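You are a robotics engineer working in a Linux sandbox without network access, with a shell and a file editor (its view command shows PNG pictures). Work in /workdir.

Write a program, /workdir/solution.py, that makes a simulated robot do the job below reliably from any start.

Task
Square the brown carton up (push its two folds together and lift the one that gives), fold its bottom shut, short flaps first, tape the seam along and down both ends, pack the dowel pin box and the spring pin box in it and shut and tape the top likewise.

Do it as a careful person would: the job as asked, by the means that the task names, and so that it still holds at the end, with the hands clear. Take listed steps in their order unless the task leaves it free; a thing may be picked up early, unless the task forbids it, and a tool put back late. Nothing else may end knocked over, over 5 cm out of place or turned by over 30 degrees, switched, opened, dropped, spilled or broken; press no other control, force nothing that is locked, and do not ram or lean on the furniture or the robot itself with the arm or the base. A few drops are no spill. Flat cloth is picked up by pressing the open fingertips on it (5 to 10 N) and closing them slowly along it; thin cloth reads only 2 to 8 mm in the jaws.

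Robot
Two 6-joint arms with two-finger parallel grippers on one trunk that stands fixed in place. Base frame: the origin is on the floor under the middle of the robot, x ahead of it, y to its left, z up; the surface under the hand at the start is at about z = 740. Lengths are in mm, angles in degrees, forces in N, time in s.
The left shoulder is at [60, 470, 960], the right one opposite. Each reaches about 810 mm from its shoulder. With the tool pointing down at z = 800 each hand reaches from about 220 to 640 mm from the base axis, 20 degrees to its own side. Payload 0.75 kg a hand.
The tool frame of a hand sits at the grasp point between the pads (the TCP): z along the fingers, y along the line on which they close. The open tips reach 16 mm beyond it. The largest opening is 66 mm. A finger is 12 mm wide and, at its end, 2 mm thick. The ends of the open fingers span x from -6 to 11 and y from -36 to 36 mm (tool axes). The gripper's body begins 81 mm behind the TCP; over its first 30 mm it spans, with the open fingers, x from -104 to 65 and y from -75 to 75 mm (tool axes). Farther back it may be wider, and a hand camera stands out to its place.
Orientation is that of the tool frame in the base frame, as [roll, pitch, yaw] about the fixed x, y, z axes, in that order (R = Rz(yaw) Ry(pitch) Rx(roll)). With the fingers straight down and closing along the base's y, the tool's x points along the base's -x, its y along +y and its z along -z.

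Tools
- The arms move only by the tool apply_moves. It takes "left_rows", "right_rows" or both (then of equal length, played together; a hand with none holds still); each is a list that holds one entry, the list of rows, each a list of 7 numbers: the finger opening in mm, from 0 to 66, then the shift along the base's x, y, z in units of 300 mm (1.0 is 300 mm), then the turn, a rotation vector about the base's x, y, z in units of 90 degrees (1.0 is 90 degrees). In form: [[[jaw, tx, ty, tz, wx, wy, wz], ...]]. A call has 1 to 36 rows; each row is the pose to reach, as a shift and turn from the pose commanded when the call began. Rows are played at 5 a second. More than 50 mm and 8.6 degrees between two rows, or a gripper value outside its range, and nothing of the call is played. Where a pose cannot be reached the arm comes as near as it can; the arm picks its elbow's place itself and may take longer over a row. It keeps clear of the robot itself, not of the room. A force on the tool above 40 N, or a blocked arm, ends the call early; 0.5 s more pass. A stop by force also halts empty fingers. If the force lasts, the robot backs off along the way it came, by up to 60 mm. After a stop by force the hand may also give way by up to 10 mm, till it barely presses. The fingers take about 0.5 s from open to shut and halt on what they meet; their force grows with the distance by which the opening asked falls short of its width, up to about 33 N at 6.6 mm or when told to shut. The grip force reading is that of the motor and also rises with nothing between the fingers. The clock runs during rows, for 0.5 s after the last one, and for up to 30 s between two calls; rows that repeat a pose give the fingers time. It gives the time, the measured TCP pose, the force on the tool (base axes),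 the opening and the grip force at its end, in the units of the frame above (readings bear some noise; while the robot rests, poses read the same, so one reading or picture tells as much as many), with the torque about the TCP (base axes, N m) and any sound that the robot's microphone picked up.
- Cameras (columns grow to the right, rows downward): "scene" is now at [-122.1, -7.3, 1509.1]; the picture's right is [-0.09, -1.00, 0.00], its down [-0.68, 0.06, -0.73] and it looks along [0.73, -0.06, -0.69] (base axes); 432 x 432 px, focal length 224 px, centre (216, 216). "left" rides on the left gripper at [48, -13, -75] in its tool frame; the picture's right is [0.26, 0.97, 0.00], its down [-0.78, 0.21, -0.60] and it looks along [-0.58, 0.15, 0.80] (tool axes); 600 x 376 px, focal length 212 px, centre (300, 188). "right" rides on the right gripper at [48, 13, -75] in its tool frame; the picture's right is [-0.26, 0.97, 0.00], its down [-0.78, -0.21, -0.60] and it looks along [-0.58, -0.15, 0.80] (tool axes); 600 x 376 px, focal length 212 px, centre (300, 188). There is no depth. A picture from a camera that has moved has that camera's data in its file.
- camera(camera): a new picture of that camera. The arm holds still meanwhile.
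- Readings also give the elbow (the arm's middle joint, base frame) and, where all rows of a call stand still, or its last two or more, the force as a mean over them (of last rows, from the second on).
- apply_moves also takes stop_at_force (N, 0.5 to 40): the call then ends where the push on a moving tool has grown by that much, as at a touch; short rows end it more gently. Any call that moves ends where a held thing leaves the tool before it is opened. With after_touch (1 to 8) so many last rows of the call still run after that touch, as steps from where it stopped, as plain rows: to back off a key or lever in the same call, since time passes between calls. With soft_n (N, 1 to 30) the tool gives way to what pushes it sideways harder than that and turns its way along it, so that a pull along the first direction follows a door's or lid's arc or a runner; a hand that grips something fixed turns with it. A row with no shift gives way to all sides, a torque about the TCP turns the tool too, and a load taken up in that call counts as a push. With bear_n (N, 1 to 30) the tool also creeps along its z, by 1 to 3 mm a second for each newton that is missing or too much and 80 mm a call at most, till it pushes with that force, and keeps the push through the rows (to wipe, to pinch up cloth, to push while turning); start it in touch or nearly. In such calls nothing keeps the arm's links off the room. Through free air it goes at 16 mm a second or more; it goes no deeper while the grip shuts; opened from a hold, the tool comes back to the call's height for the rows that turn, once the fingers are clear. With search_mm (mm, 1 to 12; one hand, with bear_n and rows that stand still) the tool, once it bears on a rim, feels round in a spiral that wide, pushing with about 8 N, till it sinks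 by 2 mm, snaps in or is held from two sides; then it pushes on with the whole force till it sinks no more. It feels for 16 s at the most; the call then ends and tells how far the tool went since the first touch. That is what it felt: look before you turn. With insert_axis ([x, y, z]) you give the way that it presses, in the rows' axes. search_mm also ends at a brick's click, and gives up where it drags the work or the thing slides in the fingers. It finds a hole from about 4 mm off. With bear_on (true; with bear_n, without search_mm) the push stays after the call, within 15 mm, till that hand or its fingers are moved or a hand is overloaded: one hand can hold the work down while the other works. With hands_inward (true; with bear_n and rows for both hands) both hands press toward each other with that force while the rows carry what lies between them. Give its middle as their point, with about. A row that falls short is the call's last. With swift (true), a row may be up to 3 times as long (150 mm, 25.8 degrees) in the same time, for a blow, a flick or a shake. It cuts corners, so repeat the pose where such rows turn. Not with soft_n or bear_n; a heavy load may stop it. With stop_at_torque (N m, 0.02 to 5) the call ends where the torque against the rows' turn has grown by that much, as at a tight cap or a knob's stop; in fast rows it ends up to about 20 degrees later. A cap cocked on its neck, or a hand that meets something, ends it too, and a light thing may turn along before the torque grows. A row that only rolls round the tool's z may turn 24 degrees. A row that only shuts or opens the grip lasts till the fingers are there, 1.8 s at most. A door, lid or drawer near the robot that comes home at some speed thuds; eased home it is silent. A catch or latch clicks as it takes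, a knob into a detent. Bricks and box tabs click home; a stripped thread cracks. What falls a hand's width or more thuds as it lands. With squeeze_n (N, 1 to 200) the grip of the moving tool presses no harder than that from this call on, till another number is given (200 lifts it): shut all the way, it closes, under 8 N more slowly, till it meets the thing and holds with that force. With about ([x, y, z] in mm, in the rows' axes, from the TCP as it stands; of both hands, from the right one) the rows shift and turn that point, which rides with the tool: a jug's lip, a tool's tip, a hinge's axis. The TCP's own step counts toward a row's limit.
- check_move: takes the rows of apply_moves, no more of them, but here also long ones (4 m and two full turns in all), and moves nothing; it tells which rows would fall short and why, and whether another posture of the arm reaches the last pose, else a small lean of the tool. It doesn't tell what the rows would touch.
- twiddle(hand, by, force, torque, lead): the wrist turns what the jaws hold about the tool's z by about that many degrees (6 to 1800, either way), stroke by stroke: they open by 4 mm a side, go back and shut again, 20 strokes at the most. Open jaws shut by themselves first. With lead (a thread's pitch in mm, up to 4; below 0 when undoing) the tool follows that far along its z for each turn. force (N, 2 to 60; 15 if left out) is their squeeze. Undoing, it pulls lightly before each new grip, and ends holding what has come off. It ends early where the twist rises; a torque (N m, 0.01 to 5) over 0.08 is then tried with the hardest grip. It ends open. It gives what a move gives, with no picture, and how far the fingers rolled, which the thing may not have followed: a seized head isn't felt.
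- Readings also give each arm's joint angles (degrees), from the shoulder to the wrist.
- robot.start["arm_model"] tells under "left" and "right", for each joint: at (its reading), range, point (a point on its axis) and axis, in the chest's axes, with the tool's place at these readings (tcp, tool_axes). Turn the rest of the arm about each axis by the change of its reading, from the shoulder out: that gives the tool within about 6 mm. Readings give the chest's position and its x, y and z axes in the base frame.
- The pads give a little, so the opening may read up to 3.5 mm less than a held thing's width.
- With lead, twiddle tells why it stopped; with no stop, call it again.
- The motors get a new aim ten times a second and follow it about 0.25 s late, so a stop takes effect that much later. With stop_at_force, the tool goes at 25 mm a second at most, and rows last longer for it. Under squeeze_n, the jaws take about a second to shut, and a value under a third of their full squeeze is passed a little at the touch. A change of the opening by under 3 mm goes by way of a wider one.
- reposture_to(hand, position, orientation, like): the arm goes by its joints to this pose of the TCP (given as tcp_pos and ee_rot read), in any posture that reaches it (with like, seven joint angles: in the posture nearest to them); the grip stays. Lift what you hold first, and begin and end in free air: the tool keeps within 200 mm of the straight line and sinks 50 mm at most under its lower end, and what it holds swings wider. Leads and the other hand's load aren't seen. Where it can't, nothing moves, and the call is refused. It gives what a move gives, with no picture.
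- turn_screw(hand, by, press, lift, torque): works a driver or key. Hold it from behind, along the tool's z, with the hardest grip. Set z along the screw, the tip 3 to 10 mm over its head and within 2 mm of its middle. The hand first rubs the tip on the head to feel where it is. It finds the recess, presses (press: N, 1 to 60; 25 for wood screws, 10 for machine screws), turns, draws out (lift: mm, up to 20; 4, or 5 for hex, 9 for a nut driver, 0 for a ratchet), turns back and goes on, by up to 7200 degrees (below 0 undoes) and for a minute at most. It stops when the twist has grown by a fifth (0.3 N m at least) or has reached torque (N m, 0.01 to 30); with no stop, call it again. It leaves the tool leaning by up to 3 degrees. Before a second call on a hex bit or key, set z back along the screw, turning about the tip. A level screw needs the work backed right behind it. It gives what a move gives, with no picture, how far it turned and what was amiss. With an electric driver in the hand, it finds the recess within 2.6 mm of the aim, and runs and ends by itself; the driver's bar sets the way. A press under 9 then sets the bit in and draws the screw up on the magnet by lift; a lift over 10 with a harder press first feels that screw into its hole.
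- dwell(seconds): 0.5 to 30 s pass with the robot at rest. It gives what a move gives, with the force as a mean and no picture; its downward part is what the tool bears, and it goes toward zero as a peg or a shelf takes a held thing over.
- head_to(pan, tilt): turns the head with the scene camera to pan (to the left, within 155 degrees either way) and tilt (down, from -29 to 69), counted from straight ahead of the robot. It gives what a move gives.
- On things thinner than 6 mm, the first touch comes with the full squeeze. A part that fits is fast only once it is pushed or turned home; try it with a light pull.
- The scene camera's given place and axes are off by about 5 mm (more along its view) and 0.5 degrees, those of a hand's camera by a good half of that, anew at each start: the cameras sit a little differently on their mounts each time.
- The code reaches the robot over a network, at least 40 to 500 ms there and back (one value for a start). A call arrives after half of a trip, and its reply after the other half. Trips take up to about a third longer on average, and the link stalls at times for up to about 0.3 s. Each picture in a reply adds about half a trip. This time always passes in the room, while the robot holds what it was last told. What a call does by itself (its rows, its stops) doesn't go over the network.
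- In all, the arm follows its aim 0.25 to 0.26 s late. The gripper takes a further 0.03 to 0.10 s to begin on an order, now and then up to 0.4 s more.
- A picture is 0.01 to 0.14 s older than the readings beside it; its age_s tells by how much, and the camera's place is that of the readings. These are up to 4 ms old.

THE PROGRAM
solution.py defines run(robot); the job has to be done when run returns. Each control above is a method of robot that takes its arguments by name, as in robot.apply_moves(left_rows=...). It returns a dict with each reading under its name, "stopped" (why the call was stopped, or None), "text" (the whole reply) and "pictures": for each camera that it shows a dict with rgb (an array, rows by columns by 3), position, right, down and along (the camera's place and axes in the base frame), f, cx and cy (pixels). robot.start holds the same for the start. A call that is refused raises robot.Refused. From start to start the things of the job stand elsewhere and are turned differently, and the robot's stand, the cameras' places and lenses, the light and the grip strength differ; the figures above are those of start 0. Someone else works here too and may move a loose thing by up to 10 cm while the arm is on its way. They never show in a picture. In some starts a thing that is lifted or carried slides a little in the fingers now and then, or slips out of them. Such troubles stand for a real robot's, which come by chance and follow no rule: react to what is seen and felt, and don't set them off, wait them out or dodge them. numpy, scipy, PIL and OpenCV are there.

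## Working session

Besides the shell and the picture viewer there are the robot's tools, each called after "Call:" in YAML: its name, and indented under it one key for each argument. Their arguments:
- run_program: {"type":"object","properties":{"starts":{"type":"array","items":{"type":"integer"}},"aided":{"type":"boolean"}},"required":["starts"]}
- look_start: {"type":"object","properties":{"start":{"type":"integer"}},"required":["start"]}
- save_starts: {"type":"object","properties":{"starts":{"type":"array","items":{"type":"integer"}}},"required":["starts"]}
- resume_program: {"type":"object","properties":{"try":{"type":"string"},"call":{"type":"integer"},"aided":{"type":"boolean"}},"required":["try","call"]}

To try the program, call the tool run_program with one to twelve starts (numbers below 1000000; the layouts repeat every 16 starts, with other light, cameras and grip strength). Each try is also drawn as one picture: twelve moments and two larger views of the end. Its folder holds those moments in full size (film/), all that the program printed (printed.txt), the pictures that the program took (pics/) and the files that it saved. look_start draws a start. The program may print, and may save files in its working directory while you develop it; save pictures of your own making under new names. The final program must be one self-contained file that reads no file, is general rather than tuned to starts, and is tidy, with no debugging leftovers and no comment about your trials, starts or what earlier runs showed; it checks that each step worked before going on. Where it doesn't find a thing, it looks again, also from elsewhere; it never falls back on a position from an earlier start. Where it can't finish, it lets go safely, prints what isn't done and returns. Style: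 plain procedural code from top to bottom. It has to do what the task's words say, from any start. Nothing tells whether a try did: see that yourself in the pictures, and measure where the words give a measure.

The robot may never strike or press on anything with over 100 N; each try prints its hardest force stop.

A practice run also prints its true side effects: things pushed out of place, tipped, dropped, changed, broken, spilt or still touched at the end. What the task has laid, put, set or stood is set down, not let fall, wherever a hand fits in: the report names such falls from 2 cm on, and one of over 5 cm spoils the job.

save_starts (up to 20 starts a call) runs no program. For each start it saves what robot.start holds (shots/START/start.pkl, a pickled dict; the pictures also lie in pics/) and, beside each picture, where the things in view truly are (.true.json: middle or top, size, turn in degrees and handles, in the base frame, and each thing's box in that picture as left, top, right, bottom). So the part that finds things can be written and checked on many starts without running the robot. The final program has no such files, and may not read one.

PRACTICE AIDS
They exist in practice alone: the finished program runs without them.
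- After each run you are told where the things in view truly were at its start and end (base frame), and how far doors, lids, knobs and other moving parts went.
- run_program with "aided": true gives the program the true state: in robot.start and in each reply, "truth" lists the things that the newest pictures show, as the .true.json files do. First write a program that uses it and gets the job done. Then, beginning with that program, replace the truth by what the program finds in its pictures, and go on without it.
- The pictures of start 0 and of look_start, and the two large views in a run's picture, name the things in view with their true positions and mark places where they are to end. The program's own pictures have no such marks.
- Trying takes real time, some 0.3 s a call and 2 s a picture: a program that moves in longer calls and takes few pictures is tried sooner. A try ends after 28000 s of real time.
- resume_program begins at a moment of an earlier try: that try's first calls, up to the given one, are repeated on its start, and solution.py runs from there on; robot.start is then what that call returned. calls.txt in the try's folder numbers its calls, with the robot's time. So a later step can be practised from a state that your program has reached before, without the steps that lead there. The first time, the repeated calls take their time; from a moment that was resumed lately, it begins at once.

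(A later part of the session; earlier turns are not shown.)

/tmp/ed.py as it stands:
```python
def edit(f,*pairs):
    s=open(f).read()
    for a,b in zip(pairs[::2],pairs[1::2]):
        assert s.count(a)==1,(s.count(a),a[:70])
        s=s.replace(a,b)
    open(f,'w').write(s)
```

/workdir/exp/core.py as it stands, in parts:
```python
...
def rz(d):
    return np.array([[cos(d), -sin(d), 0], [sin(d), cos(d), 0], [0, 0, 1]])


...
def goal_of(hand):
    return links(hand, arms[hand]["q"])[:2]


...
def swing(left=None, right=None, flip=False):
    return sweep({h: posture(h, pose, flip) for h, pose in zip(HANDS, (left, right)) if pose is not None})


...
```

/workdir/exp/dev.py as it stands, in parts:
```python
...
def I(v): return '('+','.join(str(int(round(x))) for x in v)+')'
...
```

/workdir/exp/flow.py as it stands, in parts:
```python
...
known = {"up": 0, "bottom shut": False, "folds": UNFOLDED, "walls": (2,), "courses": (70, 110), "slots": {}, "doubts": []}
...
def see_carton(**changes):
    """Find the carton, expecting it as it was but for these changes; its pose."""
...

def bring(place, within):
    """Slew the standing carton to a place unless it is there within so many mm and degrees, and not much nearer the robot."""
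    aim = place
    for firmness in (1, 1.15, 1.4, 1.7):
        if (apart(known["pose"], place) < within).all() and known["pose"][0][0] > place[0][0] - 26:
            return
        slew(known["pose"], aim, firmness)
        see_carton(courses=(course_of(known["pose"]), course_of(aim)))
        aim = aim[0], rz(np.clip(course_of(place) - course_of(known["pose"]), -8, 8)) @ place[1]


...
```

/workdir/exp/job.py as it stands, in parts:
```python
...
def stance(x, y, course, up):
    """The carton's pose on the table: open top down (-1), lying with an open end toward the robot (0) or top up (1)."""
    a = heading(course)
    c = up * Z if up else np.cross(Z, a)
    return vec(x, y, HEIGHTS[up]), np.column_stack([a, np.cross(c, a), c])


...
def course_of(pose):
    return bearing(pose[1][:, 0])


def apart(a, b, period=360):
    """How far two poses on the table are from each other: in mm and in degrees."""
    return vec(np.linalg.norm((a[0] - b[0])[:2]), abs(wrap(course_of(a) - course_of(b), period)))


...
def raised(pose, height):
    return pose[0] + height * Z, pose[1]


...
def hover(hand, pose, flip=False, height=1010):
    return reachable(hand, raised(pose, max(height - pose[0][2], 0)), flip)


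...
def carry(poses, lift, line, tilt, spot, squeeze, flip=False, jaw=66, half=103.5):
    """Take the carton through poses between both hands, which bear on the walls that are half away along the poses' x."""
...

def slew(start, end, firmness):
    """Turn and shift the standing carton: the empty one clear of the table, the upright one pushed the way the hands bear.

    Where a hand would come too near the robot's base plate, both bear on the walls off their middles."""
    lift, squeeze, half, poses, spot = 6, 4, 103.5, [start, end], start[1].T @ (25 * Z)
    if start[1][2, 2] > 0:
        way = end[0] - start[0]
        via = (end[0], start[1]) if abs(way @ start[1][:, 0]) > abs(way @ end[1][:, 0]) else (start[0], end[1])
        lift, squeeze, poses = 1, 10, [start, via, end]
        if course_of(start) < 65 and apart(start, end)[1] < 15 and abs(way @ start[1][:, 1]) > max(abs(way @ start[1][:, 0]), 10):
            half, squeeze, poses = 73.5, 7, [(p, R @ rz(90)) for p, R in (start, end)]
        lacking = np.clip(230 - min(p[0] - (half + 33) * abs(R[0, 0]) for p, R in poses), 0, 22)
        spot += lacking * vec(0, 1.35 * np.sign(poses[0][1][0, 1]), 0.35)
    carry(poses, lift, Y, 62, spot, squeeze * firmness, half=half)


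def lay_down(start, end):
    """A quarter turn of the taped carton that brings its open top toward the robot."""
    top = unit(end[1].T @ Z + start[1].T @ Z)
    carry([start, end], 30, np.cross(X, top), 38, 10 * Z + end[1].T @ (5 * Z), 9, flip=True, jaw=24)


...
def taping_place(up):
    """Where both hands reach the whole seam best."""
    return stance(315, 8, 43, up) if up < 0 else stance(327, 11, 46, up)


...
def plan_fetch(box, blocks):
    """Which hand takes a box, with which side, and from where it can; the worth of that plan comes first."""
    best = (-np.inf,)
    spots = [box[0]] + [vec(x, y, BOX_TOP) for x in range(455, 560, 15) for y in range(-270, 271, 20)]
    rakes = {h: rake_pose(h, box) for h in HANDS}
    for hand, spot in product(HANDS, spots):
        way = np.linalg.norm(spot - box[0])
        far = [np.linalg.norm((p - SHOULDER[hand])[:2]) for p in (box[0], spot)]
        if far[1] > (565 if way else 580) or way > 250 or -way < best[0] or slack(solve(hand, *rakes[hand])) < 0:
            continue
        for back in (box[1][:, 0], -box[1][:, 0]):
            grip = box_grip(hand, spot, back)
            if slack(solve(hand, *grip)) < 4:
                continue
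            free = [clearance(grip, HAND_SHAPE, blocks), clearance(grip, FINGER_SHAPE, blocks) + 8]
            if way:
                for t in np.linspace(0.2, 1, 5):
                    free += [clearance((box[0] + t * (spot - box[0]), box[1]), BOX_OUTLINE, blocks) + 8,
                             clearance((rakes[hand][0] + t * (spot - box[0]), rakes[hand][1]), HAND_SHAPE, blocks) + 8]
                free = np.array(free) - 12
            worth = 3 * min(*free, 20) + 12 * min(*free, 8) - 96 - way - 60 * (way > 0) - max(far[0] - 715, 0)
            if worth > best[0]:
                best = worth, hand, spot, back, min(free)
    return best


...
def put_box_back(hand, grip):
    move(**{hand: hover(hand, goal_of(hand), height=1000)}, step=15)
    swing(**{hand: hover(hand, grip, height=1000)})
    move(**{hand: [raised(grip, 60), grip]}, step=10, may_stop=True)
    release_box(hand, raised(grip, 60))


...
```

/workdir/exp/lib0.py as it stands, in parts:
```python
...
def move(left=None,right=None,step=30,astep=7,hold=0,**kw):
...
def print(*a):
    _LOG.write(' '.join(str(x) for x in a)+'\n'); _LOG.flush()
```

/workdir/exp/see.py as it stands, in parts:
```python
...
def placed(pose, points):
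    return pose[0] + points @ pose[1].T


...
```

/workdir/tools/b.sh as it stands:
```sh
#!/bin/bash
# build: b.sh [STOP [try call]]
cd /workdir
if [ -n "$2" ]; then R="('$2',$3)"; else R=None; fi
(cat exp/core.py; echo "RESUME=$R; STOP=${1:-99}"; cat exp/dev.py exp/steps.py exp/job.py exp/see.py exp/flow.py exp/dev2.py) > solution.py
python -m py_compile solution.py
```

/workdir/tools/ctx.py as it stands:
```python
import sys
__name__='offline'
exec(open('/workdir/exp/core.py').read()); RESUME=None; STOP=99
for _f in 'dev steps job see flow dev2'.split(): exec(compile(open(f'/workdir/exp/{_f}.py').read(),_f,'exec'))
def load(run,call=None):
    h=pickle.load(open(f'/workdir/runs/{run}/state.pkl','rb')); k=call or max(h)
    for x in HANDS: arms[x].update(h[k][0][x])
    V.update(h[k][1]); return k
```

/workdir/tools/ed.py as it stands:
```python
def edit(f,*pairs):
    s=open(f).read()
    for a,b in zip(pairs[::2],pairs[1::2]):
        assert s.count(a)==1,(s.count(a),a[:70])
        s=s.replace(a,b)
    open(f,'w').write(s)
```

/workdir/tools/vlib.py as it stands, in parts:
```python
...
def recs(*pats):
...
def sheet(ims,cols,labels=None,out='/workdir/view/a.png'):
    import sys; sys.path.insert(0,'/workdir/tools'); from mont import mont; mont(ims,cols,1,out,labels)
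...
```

```bash
cd /workdir; cat > tools/x7.py <<'E'
exec(open('/workdir/tools/vlib.py').read())
ims=[];lab=[]
for e in recs('108_start315'):
    if 452<=e['call']<=470:
        im=e['pic']['rgb'][:,:,::-1].astype(np.uint8)
        ims.append(cv2.resize(im[:300,:330],None,fx=1.6,fy=1.6,interpolation=cv2.INTER_CUBIC) if e['cam']=='scene' else cv2.resize(im,(528,331))); lab.append(f"{e['call']} {e['cam']}")
sheet(ims,3,lab); print(lab)
R=pickle.load(open('runs/108_start315/reads.pkl','rb')); print(R[460]['stopped']); print(R[461]['stopped']); print({k:v for k,v in R[460].items() if k!='truth' and not k.startswith('right')})
E
python tools/x7.py; sed -n '456,466p' runs/108_start315/calls.txt
```

```text
['454 left', '459 scene', '467 scene']
stopped in row 7 (left hand): the force on the tool passed its limit at 40 N (the readings are from after the stop); the commanded pose is now the measured one
stopped in row 3 (left hand): the force on the tool passed its limit at 40 N (the readings are from after the stop); the commanded pose is now the measured one
{'stopped': 'stopped in row 7 (left hand): the force on the tool passed its limit at 40 N (the readings are from after the stop); the commanded pose is now the measured one', 'time_s': 930.5, 'left_tcp_pos': [576.3, 244.8, 787.3], 'left_ee_rot': [175.0, -1.0, -165.8], 'left_force': [10.0, -4.5, -1.6], 'left_wrist_torque': [0.17, 0.16, -0.01], 'left_opening': 44.6, 'left_grip_force': 31.9, 'left_joint angles': [24.7, 58.7, 0.0, 46.5, -3.3, 78.7, 39.6], 'left_elbow': [321.3, 350.9, 1064.3], "left joints allow a turn about the tool's z of": [210.0, -130.0], 'chest position': [0.1, 0.0, 960.0], 'chest axes': [[1.0, 0.0, -0.0001], [0.0, 1.0, 0.0], [0.0001, 0.0, 1.0]], 'head pan, tilt': [5.0, 51.9], 'stops so far': '1, the hardest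 at 40 N', 'stopped in row 7 (left hand)': 'the force on the tool passed its limit at 40 N (the readings are from after the stop); the commanded pose is now the measured one'}
456 924.3 s apply_moves
457 925.5 s apply_moves
458 927.6 s apply_moves
459 928.1 s camera
460 930.5 s apply_moves
461 932.0 s apply_moves
462 933.7 s apply_moves
463 935.6 s apply_moves
464 937.4 s apply_moves
465 939.7 s apply_moves
466 942.5 s apply_moves
```

View /workdir/view/a.png

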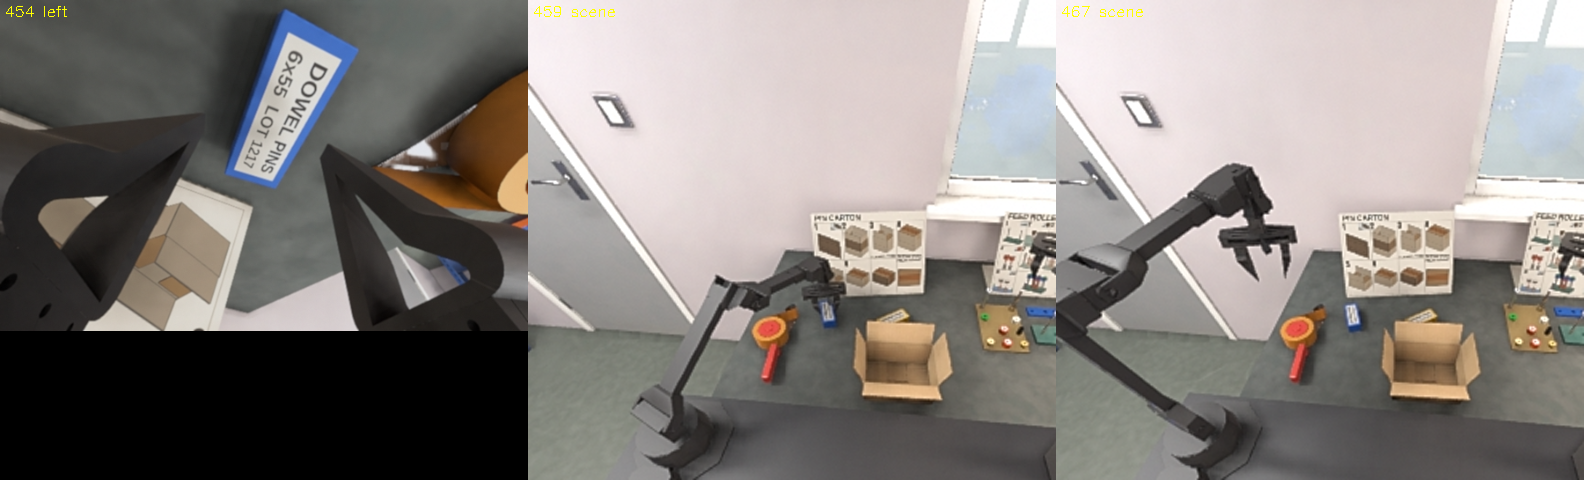

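```bash
cd /workdir; for f in $(grep -l "STOP.*force on" runs/{09[0-9],10[0-8]}_*/log.txt); do awk -v f=$f '/^== /{s=$0} /STOP.*force on/{print f, s, $1,$5,$6,$7}' $f; done | cut -c6-120; echo; for f in runs/10[01458]_*/log.txt; do grep " shut: " $f | awk -v f=$f '{gsub(/[()]/,"",$4); split($4,p,","); s=($3=="L")?470:-470; d=sqrt((p[1]-60)^2+(p[2]-s)^2); if (d>555) printf "%d%s ", d, $6}'; done; echo; for f in runs/10[01458]_*/log.txt; do awk '/^== 15 /{print last; exit} /   fit/{last=$2}' $f; done | cut -d, -f1-3 | tr '\n' ' '
```

```text
091_start218/log.txt == 2 squaring the carton up @67 [111] row 5 (left
091_start218/log.txt == 2 squaring the carton up @67 [134] row 5 (left
091_start218/log.txt == 2 squaring the carton up @67 [157] row 5 (left
091_start218/log.txt == 15 taping the top @956 [1064] row 6 (left
091_start218/log.txt == 15 taping the top @956 [1065] row 10 (left
091_start225/log.txt == 2 squaring the carton up @93 [109] row 5 (left
091_start225/log.txt == 2 squaring the carton up @93 [133] row 5 (left
091_start225/log.txt == 2 squaring the carton up @93 [157] row 5 (left
091_start225/log.txt == 2 squaring the carton up @93 [198] row 5 (left
091_start225/log.txt == 2 squaring the carton up @93 [222] row 5 (left
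092_start230/log.txt == 2 scan @66 [223] row 2 (left
092_start230/log.txt == 2 scan @66 [272] row 2 (left
094_start236/log.txt == 15 taping the top @639 [722] row 5 (left
094_start236/log.txt == 15 taping the top @639 [723] row 6 (left
094_start236/log.txt == 15 taping the top @639 [724] row 4 (left
094_start236/log.txt == 15 taping the top @639 [725] row 5 (left
094_start236/log.txt == 15 taping the top @639 [726] row 4 (left
094_start236/log.txt == 15 taping the top @639 [876] row 4 (left
094_start236/log.txt == 15 taping the top @639 [877] row 5 (left
094_start236/log.txt == 15 taping the top @639 [878] row 4 (left
094_start236/log.txt == 15 taping the top @639 [879] row 4 (left
094_start236/log.txt == 15 taping the top @639 [880] row 4 (left
095_start9/log.txt == 0 drops @1 [82] row 2 (left
097_start242/log.txt == 2 recover @86 [122] row 33 (left
097_start242/log.txt == 2 recover @86 [149] row 33 (left
097_start242/log.txt == 2 recover @86 [175] row 33 (left
100_start259/log.txt == 12 packing the second box @509 [606] row 1 (right
100_start261/log.txt == 6 taping the bottom @184 [265] row 12 (left
100_start261/log.txt == 6 taping the bottom @184 [266] row 17 (left
100_start261/log.txt == 6 taping the bottom @184 [267] row 18 (left
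100_start261/log.txt == 6 taping the bottom @184 [268] row 18 (left
100_start261/log.txt == 6 taping the bottom @184 [269] row 13 (left
100_start261/log.txt == 6 taping the bottom @184 [270] row 19 (left
100_start261/log.txt == 6 taping the bottom @184 [271] row 15 (left
100_start261/log.txt == 6 taping the bottom @184 [272] row 18 (left
100_start261/log.txt == 6 taping the bottom @184 [273] row 15 (left
100_start261/log.txt == 6 taping the bottom @184 [274] row 18 (left
100_start261/log.txt == 6 taping the bottom @184 [275] row 18 (left
100_start261/log.txt == 6 taping the bottom @184 [276] row 17 (left
100_start261/log.txt == 6 taping the bottom @184 [277] row 18 (left
100_start261/log.txt == 6 taping the bottom @184 [278] row 17 (left
100_start261/log.txt == 6 taping the bottom @184 [288] row 13 (left
100_start261/log.txt == 6 taping the bottom @184 [320] row 5 (left
100_start275/log.txt == 15 taping the top @574 [662] row 4 (left
100_start275/log.txt == 15 taping the top @574 [663] row 7 (left
100_start275/log.txt == 15 taping the top @574 [664] row 4 (left
100_start275/log.txt == 15 taping the top @574 [665] row 4 (left
100_start275/log.txt == 15 taping the top @574 [666] row 5 (left
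100_start275/log.txt == 15 taping the top @574 [767] row 5 (left
100_start275/log.txt == 15 taping the top @574 [768] row 7 (left
100_start275/log.txt == 15 taping the top @574 [769] row 4 (left
100_start275/log.txt == 15 taping the top @574 [868] row 5 (left
100_start275/log.txt == 15 taping the top @574 [869] row 7 (left
100_start275/log.txt == 15 taping the top @574 [870] row 5 (left
108_start315/log.txt == 11 packing the first box @411 [460] row 7 (left
108_start315/log.txt == 11 packing the first box @411 [461] row 3 (left
108_start322/log.txt == 15 taping the top @561 [577] row 3 (right
108_start323/log.txt == 15 taping the top @595 [612] row 2 (right
108_start323/log.txt == 16 exercise @741 [914] row 1 (right

555F(-1,-2,5) 561F(8,5,9) 555F(-8,7,4) 557F(-7,-5,6) 556F(8,-6,8) 563F(-12,6,2) 559F(-2,-1,5) 558F(16,-6,11) 557F(4,3,8) 556F(-12,-6,3) 560F(4,-3,7) 569F(-9,3,4) 560F(-7,-5,7) 561F(5,-4,8) 560F(6,-3,9) 558F(-10,-7,3) 555F(-12,-8,4) 577F(-19,9,2) 556F(0,-1,6) 561F(8,-6,8) 
(305,-51,79 (319,-37,91 (321,-34,87 (305,-26,93 (308,-39,81 (323,-14,89 (299,-42,78 (304,-26,90 (308,-34,85 (322,-38,85 (321,-30,89 (323,-25,88 (314,-45,89 (307,-43,87 (309,-41,82 (311,-25,92 (316,-35,86 (319,-37,85 (315,-41,90 (317,-16,89 (308,-19,94 (311,-38,86 (303,-21,95 (316,-35,89 (321,-47,88 (319,-40,85 (317,-18,89 (301,-43,83 (303,-20,93 (310,-18,88 (314,-31,88 (318,-21,88 (298,-29,88 (302,-37,86 (304,-21,91 (310,-38,87 (316,-24,88 
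```

```bash
cd /workdir; python - <<'E'
exec(open('/workdir/tools/ed.py').read())
s=open('exp/job.py').read()
a=s.index('def slew('); b=s.index('def lay_down(')
s=s[:a]+'''def slew(start, end, firmness):
    """Turn and shift the standing carton: the empty one clear of the table, the upright one pushed the way the hands bear."""
    lift, squeeze, half, poses = 6, 4, 103.5, [start, end]
    if start[1][2, 2] > 0:
        way = end[0] - start[0]
        via = (end[0], start[1]) if abs(way @ start[1][:, 0]) > abs(way @ end[1][:, 0]) else (start[0] + np.clip(way[0], 0, 20) * X, end[1])
        lift, squeeze, poses = 1, 10, [start, via, end]
        if course_of(start) < 65 and apart(start, end)[1] < 15 and abs(way @ start[1][:, 1]) > max(abs(way @ start[1][:, 0]), 10):
            half, squeeze, poses = 73.5, 7, [(p, R @ rz(90)) for p, R in (start, end)]
    carry(poses, lift, Y, 62, start[1].T @ (25 * Z), squeeze * firmness, half=half)


'''+s[b:]
open('exp/job.py','w').write(s)
edit('exp/job.py',
'''(565 if way else 580)''','''(565 if way else 573)''',
'''    move(**{hand: hover(hand, goal_of(hand), height=1000)}, step=15)
    swing(**{hand: hover(hand, grip, height=1000)})
    move(**{hand: [raised(grip, 60), grip]}, step=10, may_stop=True)
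''','''    if apart(goal_of(hand), grip)[0] > 40:
        move(**{hand: hover(hand, goal_of(hand), height=1000)}, step=15)
        swing(**{hand: hover(hand, grip, height=1000)})
    move(**{hand: [raised(grip, min(goal_of(hand)[0][2] - grip[0][2], 60)), grip]}, step=10, may_stop=True)
''')
edit('exp/flow.py',
'''        slew(known["pose"], aim, firmness)
''','''        make_room()
        slew(known["pose"], aim, firmness)
''',
'''def bring(place, within):
''','''def make_room():
    """Push the upright carton off by its long walls if no hand fits between its near end and the robot's base plate."""
    p, R = known["pose"]
    if known["up"] > 0 and course_of((p, R)) < 65 and placed((p, R), -136 * X)[0] < 224:
        slew((p, R), (p - 45 * R[:, 1], rz(5) @ R), 1)
        see_carton()


def bring(place, within):
''')
E
cat > exp/x6.py <<'E'
def exercise(attempt):
    if attempt: return
    for place,within in ((stance(311,11,42,1),(9,3)),(taping_place(1),(11,4))):
        print('   -> ',I(place[0]),round(course_of(place))); 
        if place[0][0]<320: slew(known['pose'],place,1); see_carton()
        else: bring(place,within)
STEPS=STEPS[:-1]+(('exercise',exercise),)+STEPS[-1:]
E
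for f in runs/10[01458]_*/log.txt; do awk '/^== 15 /{on=1} on&&/   fit/{printf "%s ", $2} on&&/   gun/{print ""; exit}' $f | sed -E 's/\(([-0-9]+,[-0-9]+,[0-9]+)[^)]*\)/\1/g' | tr '\n' '|'; done
```

```text
298,32,44 298,32,44 298,32,44 299,32,45 299,32,45 313,8,44 |296,32,45 298,33,45 296,32,45 296,31,45 297,32,45 338,-8,45 |325,3,44 |350,-18,43 347,-12,48 |329,5,43 |351,-19,43 322,14,50 |306,25,44 322,11,49 |314,18,43 |340,-9,43 322,13,49 |331,6,42 |321,7,44 |310,21,42 320,11,49 |306,24,43 319,12,49 |346,-13,43 322,16,50 |308,26,44 322,13,49 |315,15,44 |313,13,43 |324,3,44 |345,-13,41 324,14,51 |315,13,43 |333,-1,45 |337,-11,45 320,11,48 |333,8,45 |312,17,43 |331,-2,44 |316,12,43 |340,-8,45 321,14,50 |336,-3,44 |305,26,43 324,9,49 |335,-6,45 323,9,48 |322,12,44 |303,-34,46 327,9,45 |310,-25,45 323,8,43 |309,23,44 322,10,49 |303,31,43 324,10,49 |
```

```bash
cd /workdir; python - <<'E'
exec(open('/workdir/tools/ed.py').read())
s=open('exp/flow.py').read()
a=s.index('def make_room('); b=s.index('def bring(')
s=s[:a]+s[b:]
s=s.replace("        make_room()\n","")
open('exp/flow.py','w').write(s)
s=open('exp/job.py').read()
a=s.index('def slew('); b=s.index('def lay_down(')
s=s[:a]+'''def slew(start, end, firmness):
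    """Turn and shift the standing carton: the empty one clear of the table, the upright one pushed the way the hands bear.

    If no hand fits between the upright carton's end and the robot's base plate, it is only pushed off by its long walls."""
    lift, squeeze, half, poses = 6, 4, 103.5, [start, end]
    if start[1][2, 2] > 0:
        way = end[0] - start[0]
        along, across = np.abs(way @ start[1][:, :2])
        via = (end[0], start[1]) if along > abs(way @ end[1][:, 0]) else (start[0] + np.clip(way[0] - 10, 0, 20) * X, end[1])
        lift, squeeze, poses = 1, 10, [start, via, end]
        sideways = apart(start, end)[1] < 15 and across > max(along, 10)
        if course_of(start) < 65 and (sideways or placed(start, -136 * X)[0] < 224):
            end = end if sideways else (placed(start, -35 * Y), start[1])
            half, squeeze, poses = 73.5, 7, [(p, R @ rz(90)) for p, R in (start, end)]
    carry(poses, lift, Y, 62, start[1].T @ (25 * Z), squeeze * firmness, half=half)


'''+s[b:]
open('exp/job.py','w').write(s)
E
cat > exp/x6.py <<'E'
def exercise(attempt):
    if attempt: return
    for k in range(2):
        print('   -> cramped'); slew(known['pose'],stance(311,11,42,1),1); see_carton()
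        print('   -> away'); bring(*((taping_place(1),(11,4)),(stance(345,-95,88,1),(30,12)))[k])
STEPS=STEPS[:-1]+(('exercise',exercise),)+STEPS[-1:]
E
tools/b.sh; cat exp/x6.py >> solution.py; python -m py_compile solution.py
```

```text
(no output)
```

Call:
run_program:
  starts: [321,315,322,323,305,326]
  aided: true

```text
start 321: the program ran to its end; ended at 1462 s after 831 calls; force stops 0; side effects: none; picture: runs/109_start321/film.png
truly, at the start (base frame, mm): dowel pin box middle [626.0, -119.0, 757.0], turned 172.0 degrees; brown carton inside top [332.0, -40.0, 813.0], turned -90.0 degrees; spring pin box middle [625.0, -216.0, 757.0], turned -158.0 degrees; brown carton left wall middle [376.0, -10.0, 748.0], turned to 2.0 degrees (shut 90.0, open 0.0); red tape gun middle [415.0, 139.0, 769.0], turned 2.0 degrees; brown carton left bottom flap middle [294.0, -10.0, 748.0], turned to 0.0 degrees (shut 90.0, open 0.0); brown carton left top flap middle [459.0, -10.0, 748.0], turned to 0.0 degrees (shut 90.0, open 0.0); brown carton front bottom flap middle [290.0, -40.0, 742.0], turned to 0.0 degrees (shut 90.0, open 0.0); brown carton front top flap middle [463.0, -40.0, 742.0], turned to 0.0 degrees (shut 90.0, open 0.0); brown carton right wall middle [376.0, -210.0, 744.0], turned to 2.0 degrees (shut 90.0, open 0.0); brown carton back wall middle [376.0, -180.0, 751.0], turned to 178.0 degrees (shut 90.0, open 0.0); brown carton back bottom flap middle [290.0, -180.0, 751.0], turned to 0.0 degrees (shut 90.0, open 0.0); brown carton back top flap middle [463.0, -180.0, 751.0], turned to 0.0 degrees (shut 90.0, open 0.0); bronze bush middle [502.0, -636.0, 757.0], turned 90.0 degrees
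truly, at the end (base frame, mm): brown carton middle [431.0, -99.0, 792.0], turned -95.0 degrees; brown carton front top flap middle [396.0, -96.0, 843.0], turned to 90.2 degrees (shut 90.0, open 0.0); brown carton back top flap middle [323.0, -97.0, 843.0], turned to 89.7 degrees (shut 90.0, open 0.0); red tape gun middle [400.0, 142.0, 769.0], turned 1.0 degrees; brown carton back wall middle [288.0, -94.0, 792.0], turned to 92.7 degrees (shut 90.0, open 0.0); brown carton left wall middle [367.0, 5.0, 792.0], turned to 87.3 degrees (shut 90.0, open 0.0)
truly, parts that move: brown carton left wall turns from 90 (shut) to 0 (open) degrees: 2 at the start, 2 to 134.5 on the way, 87.3 at the end; brown carton left bottom flap turns from 90 (shut) to 0 (open) degrees: 0 at the start, 0 to 172 on the way, 89.7 at the end; brown carton left top flap turns from 90 (shut) to 0 (open) degrees: 0 at the start, -39.4 to 144 on the way, 89.9 at the end; brown carton front bottom flap turns from 90 (shut) to 0 (open) degrees: 0 at the start, 0 to 90.4 on the way, 90 at the end; brown carton front top flap turns from 90 (shut) to 0 (open) degrees: 0 at the start, -34.1 to 90.4 on the way, 90.2 at the end; brown carton right wall turns from 90 (shut) to 0 (open) degrees: 2 at the start, 2 to 134.5 on the way, 87.3 at the end; brown carton back wall turns from 90 (shut) to 0 (open) degrees: 178 at the start, 45.5 to 178 on the way, 92.7 at the end; brown carton back bottom flap turns from 90 (shut) to 0 (open) degrees: 0 at the start, -7.8 to 90.5 on the way, 90 at the end

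start 315: the program ran to its end; ended at 1657 s after 810 calls; force stops 0; side effects: none; picture: runs/109_start315/film.png
truly, at the start (base frame, mm): dowel pin box middle [597.0, 185.0, 757.0], turned 27.0 degrees; brown carton inside top [355.0, 109.0, 813.0], turned -91.0 degrees; spring pin box middle [570.0, -1.0, 757.0], turned -54.0 degrees; brown carton back bottom flap middle [311.0, -31.0, 751.0], turned to 0.0 degrees (shut 90.0, open 0.0); brown carton back wall middle [397.0, -32.0, 751.0], turned to 178.0 degrees (shut 90.0, open 0.0); brown carton front bottom flap middle [313.0, 109.0, 742.0], turned to 0.0 degrees (shut 90.0, open 0.0); brown carton left bottom flap middle [318.0, 139.0, 748.0], turned to 0.0 degrees (shut 90.0, open 0.0); brown carton back top flap middle [484.0, -33.0, 751.0], turned to 0.0 degrees (shut 90.0, open 0.0); red tape gun middle [422.0, 395.0, 769.0], turned 4.0 degrees; brown carton left wall middle [400.0, 138.0, 748.0], turned to 2.0 degrees (shut 90.0, open 0.0); brown carton front top flap middle [486.0, 107.0, 742.0], turned to 0.0 degrees (shut 90.0, open 0.0); brown carton left top flap middle [482.0, 137.0, 748.0], turned to 0.0 degrees (shut 90.0, open 0.0)
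truly, at the end (base frame, mm): brown carton middle [403.0, -87.0, 792.0], turned -86.0 degrees; brown carton front top flap middle [368.0, -89.0, 843.0], turned to 90.2 degrees (shut 90.0, open 0.0); brown carton back top flap middle [296.0, -101.0, 843.0], turned to 89.6 degrees (shut 90.0, open 0.0); brown carton left top flap middle [329.0, -29.0, 837.0], turned to 93.3 degrees (shut 90.0, open 0.0); red tape gun middle [428.0, 400.0, 769.0], turned 5.0 degrees; brown carton back wall middle [261.0, -104.0, 792.0], turned to 92.7 degrees (shut 90.0, open 0.0); feed roller middle [502.0, -392.0, 759.0], turned 90.0 degrees; feed roller middle [562.0, -392.0, 759.0], turned 90.0 degrees; brown carton left wall middle [324.0, 6.0, 792.0], turned to 87.3 degrees (shut 90.0, open 0.0); long pillar middle [682.0, -336.0, 792.0], turned 90.0 degrees; kitting board middle [592.0, -392.0, 756.0], turned -90.0 degrees
truly, parts that move: brown carton back bottom flap turns from 90 (shut) to 0 (open) degrees: 0 at the start, -5.8 to 90.5 on the way, 90 at the end; brown carton back wall turns from 90 (shut) to 0 (open) degrees: 178 at the start, 45 to 178 on the way, 92.7 at the end; brown carton front bottom flap turns from 90 (shut) to 0 (open) degrees: 0 at the start, 0 to 90.5 on the way, 90 at the end; brown carton left bottom flap turns from 90 (shut) to 0 (open) degrees: 0 at the start, 0 to 172 on the way, 89.7 at the end; brown carton back top flap turns from 90 (shut) to 0 (open) degrees: 0 at the start, -100.5 to 90.5 on the way, 89.6 at the end; brown carton left wall turns from 90 (shut) to 0 (open) degrees: 2 at the start, 2 to 135 on the way, 87.3 at the end; brown carton front top flap turns from 90 (shut) to 0 (open) degrees: 0 at the start, -35.3 to 90.5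 on the way, 90.2 at the end; brown carton left top flap turns from 90 (shut) to 0 (open) degrees: 0 at the start, -37 to 159.7 on the way, 93.3 at the end

start 322: the program ran to its end; ended at 1457 s after 853 calls; force stops 0; side effects: none; picture: runs/109_start322/film.png
truly, at the start (base frame, mm): dowel pin box middle [594.0, 161.0, 757.0], turned 121.0 degrees; brown carton inside top [306.0, 63.0, 813.0], turned -98.0 degrees; spring pin box middle [483.0, -173.0, 757.0], turned 66.0 degrees; brown carton back wall middle [331.0, -82.0, 751.0], turned to 178.0 degrees (shut 90.0, open 0.0); brown carton back top flap middle [416.0, -94.0, 751.0], turned to 0.0 degrees (shut 90.0, open 0.0); brown carton back bottom flap middle [245.0, -70.0, 751.0], turned to 0.0 degrees (shut 90.0, open 0.0); brown carton left wall middle [354.0, 87.0, 748.0], turned to 2.0 degrees (shut 90.0, open 0.0); brown carton left top flap middle [436.0, 75.0, 748.0], turned to 0.0 degrees (shut 90.0, open 0.0); brown carton left bottom flap middle [273.0, 98.0, 748.0], turned to 0.0 degrees (shut 90.0, open 0.0); red tape gun middle [415.0, 339.0, 769.0], turned 2.0 degrees; brown carton front top flap middle [436.0, 45.0, 742.0], turned to 0.0 degrees (shut 90.0, open 0.0); brown carton front bottom flap middle [265.0, 69.0, 742.0], turned to 0.0 degrees (shut 90.0, open 0.0)
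truly, at the end (base frame, mm): brown carton middle [444.0, -99.0, 792.0], turned -95.0 degrees; brown carton front top flap middle [409.0, -96.0, 843.0], turned to 90.1 degrees (shut 90.0, open 0.0); brown carton back top flap middle [336.0, -96.0, 843.0], turned to 89.5 degrees (shut 90.0, open 0.0); brown carton left top flap middle [380.0, -30.0, 839.0], turned to 89.8 degrees (shut 90.0, open 0.0); red tape gun middle [409.0, 350.0, 769.0], turned 4.0 degrees; brown carton back wall middle [301.0, -93.0, 792.0], turned to 92.7 degrees (shut 90.0, open 0.0); brown carton left wall middle [381.0, 5.0, 792.0], turned to 87.3 degrees (shut 90.0, open 0.0); feed roller middle [502.0, -492.0, 759.0], turned 90.0 degrees; long pillar middle [682.0, -436.0, 792.0], turned 90.0 degrees; feed roller middle [562.0, -492.0, 759.0], turned 90.0 degrees
truly, parts that move: brown carton back wall turns from 90 (shut) to 0 (open) degrees: 178 at the start, 45 to 178 on the way, 92.7 at the end; brown carton back top flap turns from 90 (shut) to 0 (open) degrees: 0 at the start, -95.8 to 90.4 on the way, 89.5 at the end; brown carton back bottom flap turns from 90 (shut) to 0 (open) degrees: 0 at the start, -6.4 to 90.4 on the way, 90 at the end; brown carton left wall turns from 90 (shut) to 0 (open) degrees: 2 at the start, 2 to 135 on the way, 87.3 at the end; brown carton left top flap turns from 90 (shut) to 0 (open) degrees: 0 at the start, -32.4 to 143.9 on the way, 89.8 at the end; brown carton left bottom flap turns from 90 (shut) to 0 (open) degrees: 0 at the start, 0 to 158 on the way, 89.7 at the end; brown carton front top flap turns from 90 (shut) to 0 (open) degrees: 0 at the start, -34.5 to 90.4 on the way, 90.1 at the end; brown carton front bottom flap turns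 from 90 (shut) to 0 (open) degrees: 0 at the start, 0 to 90.4 on the way, 90 at the end

start 323: the program ran to its end; ended at 1593 s after 792 calls; force stops 0; side effects: none; picture: runs/109_start323/film.png
truly, at the start (base frame, mm): dowel pin box middle [632.0, 224.0, 757.0], turned 175.0 degrees; brown carton inside top [359.0, 222.0, 813.0], turned -61.0 degrees; spring pin box middle [548.0, -23.0, 757.0], turned 112.0 degrees; feed unit base middle [562.0, -590.0, 803.0], turned -90.0 degrees; short sleeve middle [562.0, -732.0, 763.0], turned 90.0 degrees; feed roller middle [502.0, -788.0, 759.0], turned 90.0 degrees; feed roller middle [502.0, -392.0, 759.0], turned 90.0 degrees; brown carton left wall middle [384.0, 270.0, 748.0], turned to 2.0 degrees (shut 90.0, open 0.0); brown carton left bottom flap middle [312.0, 230.0, 748.0], turned to 0.0 degrees (shut 90.0, open 0.0); feed roller middle [562.0, -788.0, 759.0], turned 90.0 degrees; red tape gun middle [410.0, 440.0, 769.0], turned 2.0 degrees; brown carton left top flap middle [456.0, 310.0, 748.0], turned to 0.0 degrees (shut 90.0, open 0.0); brown carton front bottom flap middle [323.0, 201.0, 742.0], turned to 0.0 degrees (shut 90.0, open 0.0); toothed pulley middle [622.0, -732.0, 755.0], turned 90.0 degrees; feed roller middle [562.0, -392.0, 759.0], turned 90.0 degrees; brown carton front top flap middle [474.0, 285.0, 742.0], turned to 0.0 degrees (shut 90.0, open 0.0)
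truly, at the end (base frame, mm): brown carton middle [262.0, 69.0, 861.0], turned -133.0 degrees; dowel pin box middle [632.0, 224.0, 757.0], turned 175.0 degrees; brown carton inside top [315.0, 20.0, 906.0], turned -133.0 degrees; spring pin box middle [575.0, -115.0, 757.0], turned 137.0 degrees; brown carton back bottom flap middle [337.0, -9.0, 912.0], turned to 90.5 degrees (shut 90.0, open 0.0); brown carton right bottom flap middle [268.0, -32.0, 905.0], turned to 95.2 degrees (shut 90.0, open 0.0); brown carton back wall middle [363.0, -34.0, 861.0], turned to 92.5 degrees (shut 90.0, open 0.0); brown carton right wall middle [243.0, -57.0, 861.0], turned to 87.5 degrees (shut 90.0, open 0.0); brown carton front bottom flap middle [288.0, 44.0, 912.0], turned to 90.3 degrees (shut 90.0, open 0.0); red tape gun middle [412.0, 447.0, 769.0], turned 3.0 degrees; brown carton back top flap middle [363.0, -33.0, 775.0], turned to 1.1 degrees (shut 90.0, open 0.0); brown carton right top flap middle [243.0, -56.0, 779.0], turned to 0.1 degrees (shut 90.0, open 0.0); brown carton left top flap middle [383.0, 92.0, 779.0], turned to 0.0 degrees (shut 90.0, open 0.0)
truly, parts that move: brown carton left wall turns from 90 (shut) to 0 (open) degrees: 2 at the start, 2 to 135 on the way, 87.2 at the end; brown carton left bottom flap turns from 90 (shut) to 0 (open) degrees: 0 at the start, 0 to 153.3 on the way, 90 at the end; brown carton left top flap turns from 90 (shut) to 0 (open) degrees: 0 at the start, 0 to 0 on the way, 0 at the end; brown carton front bottom flap turns from 90 (shut) to 0 (open) degrees: 0 at the start, 0 to 90.4 on the way, 90.3 at the end; brown carton front top flap turns from 90 (shut) to 0 (open) degrees: 0 at the start, -2.4 to 6.5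 on the way, 0.5 at the end; brown carton back top flap turns from 90 (shut) to 0 (open) degrees: 0 at the start, -2.7 to 12.1 on the way, 1.1 at the end; brown carton back wall turns from 90 (shut) to 0 (open) degrees: 178 at the start, 45 to 178 on the way, 92.5 at the end; brown carton back bottom flap turns from 90 (shut) to 0 (open) degrees: 0 at the start, -6 to 90.5 on the way, 90.5 at the end

start 305: the program ran to its end; ended at 1703 s after 932 calls; force stops 0; side effects: none; picture: runs/109_start305/film.png
truly, at the start (base frame, mm): dowel pin box middle [626.0, -119.0, 757.0], turned 172.0 degrees; brown carton inside top [332.0, -40.0, 813.0], turned -90.0 degrees; spring pin box middle [625.0, -216.0, 757.0], turned -158.0 degrees; red tape gun middle [415.0, 139.0, 769.0], turned 2.0 degrees; brown carton left wall middle [376.0, -10.0, 748.0], turned to 2.0 degrees (shut 90.0, open 0.0); brown carton left bottom flap middle [294.0, -10.0, 748.0], turned to 0.0 degrees (shut 90.0, open 0.0); brown carton right top flap middle [459.0, -210.0, 744.0], turned to -0.0 degrees (shut 90.0, open 0.0); brown carton left top flap middle [459.0, -10.0, 748.0], turned to 0.0 degrees (shut 90.0, open 0.0); brown carton front bottom flap middle [290.0, -40.0, 742.0], turned to 0.0 degrees (shut 90.0, open 0.0); brown carton back top flap middle [463.0, -180.0, 751.0], turned to 0.0 degrees (shut 90.0, open 0.0); brown carton back wall middle [376.0, -180.0, 751.0], turned to 178.0 degrees (shut 90.0, open 0.0); brown carton front top flap middle [463.0, -40.0, 742.0], turned to 0.0 degrees (shut 90.0, open 0.0); brown carton back bottom flap middle [290.0, -180.0, 751.0], turned to 0.0 degrees (shut 90.0, open 0.0); bronze bush middle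 [502.0, -636.0, 757.0], turned 90.0 degrees; feed roller middle [502.0, -692.0, 759.0], turned 90.0 degrees; feed roller middle [562.0, -692.0, 759.0], turned 90.0 degrees
truly, at the end (base frame, mm): brown carton middle [444.0, -101.0, 792.0], turned -96.0 degrees; brown carton front top flap middle [409.0, -98.0, 843.0], turned to 90.1 degrees (shut 90.0, open 0.0); brown carton back top flap middle [336.0, -97.0, 843.0], turned to 89.4 degrees (shut 90.0, open 0.0); red tape gun middle [408.0, 144.0, 769.0], turned -1.0 degrees; brown carton back wall middle [301.0, -93.0, 792.0], turned to 92.8 degrees (shut 90.0, open 0.0); brown carton left wall middle [383.0, 4.0, 792.0], turned to 87.2 degrees (shut 90.0, open 0.0)
truly, parts that move: brown carton left wall turns from 90 (shut) to 0 (open) degrees: 2 at the start, 2 to 135 on the way, 87.2 at the end; brown carton left bottom flap turns from 90 (shut) to 0 (open) degrees: 0 at the start, 0 to 161.5 on the way, 89.7 at the end; brown carton right top flap turns from 90 (shut) to 0 (open) degrees: -0 at the start, -39.1 to 162.3 on the way, 90.9 at the end; brown carton left top flap turns from 90 (shut) to 0 (open) degrees: 0 at the start, -40.6 to 144.2 on the way, 89.8 at the end; brown carton front bottom flap turns from 90 (shut) to 0 (open) degrees: 0 at the start, 0 to 90.6 on the way, 90 at the end; brown carton back top flap turns from 90 (shut) to 0 (open) degrees: 0 at the start, -97 to 90.4 on the way, 89.4 at the end; brown carton back wall turns from 90 (shut) to 0 (open) degrees: 178 at the start, 45 to 178 on the way, 92.8 at the end; brown carton front top flap turns from 90 (shut) to 0 (open) degrees: 0 at the start, -35.4 to 90.4 on the way, 90.1 at the end

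start 326: the program ran to its end; ended at 1667 s after 829 calls; force stops 0; side effects: none; picture: runs/109_start326/film.png
truly, at the start (base frame, mm): dowel pin box middle [590.0, 51.0, 757.0], turned -166.0 degrees; brown carton inside top [308.0, -63.0, 813.0], turned -62.0 degrees; spring pin box middle [637.0, -62.0, 757.0], turned -169.0 degrees; brown carton back bottom flap middle [337.0, -206.0, 751.0], turned to 0.0 degrees (shut 90.0, open 0.0); brown carton back wall middle [413.0, -165.0, 751.0], turned to 178.0 degrees (shut 90.0, open 0.0); brown carton front bottom flap middle [271.0, -83.0, 742.0], turned to 0.0 degrees (shut 90.0, open 0.0); brown carton left bottom flap middle [260.0, -54.0, 748.0], turned to 0.0 degrees (shut 90.0, open 0.0); brown carton left wall middle [333.0, -15.0, 748.0], turned to 2.0 degrees (shut 90.0, open 0.0); brown carton back top flap middle [489.0, -124.0, 751.0], turned to 0.0 degrees (shut 90.0, open 0.0); brown carton front top flap middle [423.0, -1.0, 742.0], turned to 0.0 degrees (shut 90.0, open 0.0); brown carton left top flap middle [405.0, 24.0, 748.0], turned to 0.0 degrees (shut 90.0, open 0.0)
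truly, at the end (base frame, mm): brown carton middle [436.0, -99.0, 792.0], turned -94.0 degrees; brown carton front top flap middle [401.0, -96.0, 843.0], turned to 90.2 degrees (shut 90.0, open 0.0); brown carton back top flap middle [328.0, -97.0, 843.0], turned to 89.6 degrees (shut 90.0, open 0.0); brown carton left top flap middle [371.0, -31.0, 839.0], turned to 89.9 degrees (shut 90.0, open 0.0); red tape gun middle [406.0, 243.0, 769.0], turned 3.0 degrees; brown carton back wall middle [293.0, -94.0, 792.0], turned to 92.8 degrees (shut 90.0, open 0.0); brown carton left wall middle [372.0, 5.0, 792.0], turned to 87.2 degrees (shut 90.0, open 0.0)
truly, parts that move: brown carton back bottom flap turns from 90 (shut) to 0 (open) degrees: 0 at the start, -5.9 to 90.5 on the way, 90 at the end; brown carton back wall turns from 90 (shut) to 0 (open) degrees: 178 at the start, 45 to 178 on the way, 92.8 at the end; brown carton front bottom flap turns from 90 (shut) to 0 (open) degrees: 0 at the start, 0 to 90.5 on the way, 90 at the end; brown carton left bottom flap turns from 90 (shut) to 0 (open) degrees: 0 at the start, 0 to 162.3 on the way, 89.7 at the end; brown carton left wall turns from 90 (shut) to 0 (open) degrees: 2 at the start, 2 to 135 on the way, 87.2 at the end; brown carton back top flap turns from 90 (shut) to 0 (open) degrees: 0 at the start, -97.6 to 90.5 on the way, 89.6 at the end; brown carton front top flap turns from 90 (shut) to 0 (open) degrees: 0 at the start, -34.5 to 90.4 on the way, 90.2 at the end; brown carton left top flap turns from 90 (shut) to 0 (open) degrees: 0 at the start, -36.7 to 144 on the way, 89.9 at the end
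```

```bash
cd /workdir; for d in runs/109_*; do echo "#### $d"; grep -E "Trouble|Not done|Not sure|packed, shut|While|    at |EXC|out of reach|STOP.*force" $d/log.txt | cut -c1-150 | uniq | head -12; done; sed -n '/== 6/,$p' runs/109_start323/log.txt | cut -c1-150 | head -70
```

```text
#### runs/109_start305
The carton is packed, shut and taped.
#### runs/109_start315
The carton is packed, shut and taped.
#### runs/109_start321
The carton is packed, shut and taped.
#### runs/109_start322
The carton is packed, shut and taped.
#### runs/109_start323
   left hand out of reach, approached as far as the arm can: row 1 (row 1: the arm can't take that pose from this
Trouble while taping the bottom: a pose was out of reach
    at tape:2132 use_gun:1990 put_gun:1053 move:277 play:385 call 312
   left hand out of reach, approached as far as the arm can: row 1 (row 1: the arm can't take that pose from this
Trouble while taping the bottom: a pose was out of reach
    at tape:2132 use_gun:1990 put_gun:1053 move:277 play:385 call 447
   left hand out of reach, approached as far as the arm can: row 1 (row 1: the arm can't take that pose from this
Trouble while taping the bottom: a pose was out of reach
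    at tape:2132 use_gun:1990 put_gun:1053 move:277 play:385 call 540
   left hand out of reach, approached as far as the arm can: row 1 (row 1: the arm can't take that pose from this
Trouble while taping the bottom: a pose was out of reach
    at tape:2132 use_gun:1990 put_gun:1053 move:277 play:385 call 674
#### runs/109_start326
Trouble while packing the first box: what the hand came for has been moved
    at pack_box:2164 rake:1285 call 422
The carton is packed, shut and taped.
== 6 taping the bottom @204
    [0 F18 g218 th87 w(0,0,3)] [3 F5 g218 th87 w(0,0,3)] [6 F10 g209 th87 w(0,0,3)] [9 F7 g209 th87 w(-2,2,4)] [11 F5 g210 th87 w(-1,2,4)] (3,-7,2)
   fit (322,11,46,88,89,54,91,53) 0.04 | e(1,1,1) z861 th87 bb=50 fb=53 lb=89 rb=96
   gun (314,419,769) 1 e(-3,0,1)
[246] bar: R (316,32,916) d(-20,4,-6) F(-6,-5,16)
      C(319,12,861) a(71,71,0) c(0,0,-100) th87 bb=87 fb=90 lb=90 rb=96
   closer (-3,1,-3) 0 (6334,6538)
[256] gun: L (376,413,767) d(14,-7,8) F(0,2,5) o21.9
   lifted 21.5 24.9 (131,36,138)(-2,-6,0)
[261] (90, 45, 10, 25)b(0,-1,-1) felt(90,26,46) true(78,16,56) al9 gz(-10,-1)
   hold (120,22,146) (1,-4,3) true (133,5,149)(1,-4,-1) (14867,15730)
[264] (-115, 60, 78, 25)b(1,0,-1) felt(-116,25,61) true(-106,15,78) al78 gz(-7,-5)
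   hold (99,36,150) (-3,-10,1) true (103,25,137)(-3,-10,-2) (7488,8097)
[267] (-140, -62, 94, -4)b(2,1,0) felt(-142,-5,-62) true(-147,6,-49) al93 gz(-4,0)
[268] (-112, -60, 94, -4)b(1,0,3) felt(-113,-4,-63) true(-119,1,-51) al93 gz(0,0)
[269] (-86, -52, 94, -4)b(15,-4,3) felt(-101,0,-55) true(-116,5,-45) al88 gz(1,0)
   ~rip
[270] (-86, -52, 94, -4)b(17,-5,2) felt(-97,1,-54) true(-118,6,-46) al87 gz(1,0)
[271] (-86, -52, 94, -4)b(18,-5,2) felt(-94,1,-54) true(-116,6,-46) al86 gz(1,0)
   ~rip, rip, rip
[272] (-86, -2, 94, -4)b(12,-3,-1) felt(-88,-1,-1) true(-111,7,6) al85 gz(-1,0)
[273] (-86, 6, 94, -4)b(2,0,0) felt(-77,-4,6) true(-84,3,14) al92 gz(0,0)
   ~rip
[274] (-76, -8, 78)b(2,5,-16) felt(-68,-5,6) true(-79,4,14) al76 gz(-1,-1)
[275] (-70, -8, 78)b(6,5,-16) felt(-66,-5,6) true(-78,5,14) al75 gz(0,-1)
[276] (-70, -8, 78)b(5,4,-19) felt(-65,-4,6) true(-77,5,14) al75 gz(0,-1)
   ~rip
[277] (-35, -8, 78)b(8,6,-19) felt(-43,-6,7) true(-55,4,14) al75 gz(-1,-1)
[281] hold: R (291,-77,916) d(-14,3,-2) F(6,3,19)
      C(319,12,861) a(71,71,0) c(0,0,-100) th87 bb=89 fb=90 rb=96
   ~rip
[282] (-15, -8, 68, -3)b(7,4,-16) felt(-22,-7,4) true(-39,3,12) al64 gz(0,0)
   ~rip
[283] (5, -8, 54, -3)b(8,4,-15) felt(-3,-7,0) true(-25,4,12) al49 gz(-1,1)
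   ~rip
[284] (25, -8, 38, -3)b(8,2,-12) felt(17,-5,-7) true(-7,1,11) al32 gz(-2,1)
   ~rip
[285] (45, -8, 22, -3)b(5,2,-15) felt(40,-5,-10) true(18,0,12) al15 gz(-4,2)
   ~rip, rip
[286] (62, -8, 8, -3)b(3,3,-15) felt(59,-6,-13) true(41,-4,13) al1 gz(-6,2)
   ~rip
[287] (76, -8, 4, -4)b(1,2,-15) felt(75,-6,-15) true(58,-3,13) al-4 gz(-6,2)
[288] (84, -8, 4, -4)b(1,2,-14) felt(83,-6,-16) true(66,-4,13) al-4 gz(-6,2)
   ~rip
[289] (92, -8, 4, -4)b(1,1,-14) felt(91,-5,-16) true(74,-2,12) al-4 gz(-6,2)
[290] (100, -8, 4, -4)b(1,2,-15) felt(99,-6,-16) true(82,-5,13) al-4 gz(-6,2)
   ~rip
[291] (108, -8, 4, -4)b(2,1,-15) felt(106,-5,-16) true(90,-4,11) al-4 gz(-6,2)
[292] (116, -8, 4, -4)b(1,2,-14) felt(115,-6,-16) true(97,-3,11) al-4 gz(-6,2)
[293] (124, -8, 4, -4)b(-2,2,-12) felt(126,-6,-18) true(109,-6,9) al-4 gz(-7,2)
[294] (132, -8, 4, -4)b(-1,0,-4) felt(133,-4,-27) true(118,-2,-14) al2 gz(-6,3)
[295] (121, -12, 3, -6)b(-1,-1,-1) felt(133,-5,-34) true(119,-4,-22) al2 gz(-6,3)
   ~rip
[296] (102, -12, 3)b(-15,5,0) felt(128,-4,-34) true(118,-6,-25) al2 gz(-8,3)
   ~rip
[297] (102, -42, 3)b(-14,7,-3) felt(127,-6,-61) true(117,-11,-50) al2 gz(-9,2)
[299] (114, -44, 78)b(-18,9,-13) felt(143,-8,-53) true(145,-1,-49) al82 gz(2,1)
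   ~snap
[300] (100, 110, 60, 200)b(0,-1,1) felt(111,202,87) true(112,211,88) al61 gz(0,3)
   left hand out of reach, approached as far as the arm can: row 1 (row 1: the arm can't take that pose from this
Trouble while taping the bottom: a pose was out of reach
    at tape:2132 use_gun:1990 put_gun:1053 move:277 play:385 call 312
   fit (311,14,48,89,89,56,89,32) 0.03 | e(0,1,0) z861 th87 bb=90 fb=90 rb=96
   gun (319,424,769) 2 e(-3,-1,1)
    [0 F10 g213 th87 w(0,0,3)] [3 F3 g213 th87 w(0,0,3)] [6 F3 g211 th87 w(0,0,4)] (0,-1,-1)
   fit (320,22,46,89,86,54,88,31) 0.03 | e(0,0,2) z861 th90 bb=90 fb=90 rb=96
    [0 F11 g213 th87 w(0,0,3)] [3 F5 g213 th87 w(0,0,3)] [6 F3 g213 th87 w(0,0,3)] (-5,-2,-1)
   fit (310,7,43,89,88,54,88,30) 0.03 | e(0,0,2) z861 th90 bb=90 fb=90 rb=96
   gun (319,424,769) 2 e(-3,-1,1)
[379] bar: R (309,27,916) d(-16,3,-6) F(2,0,19)
```

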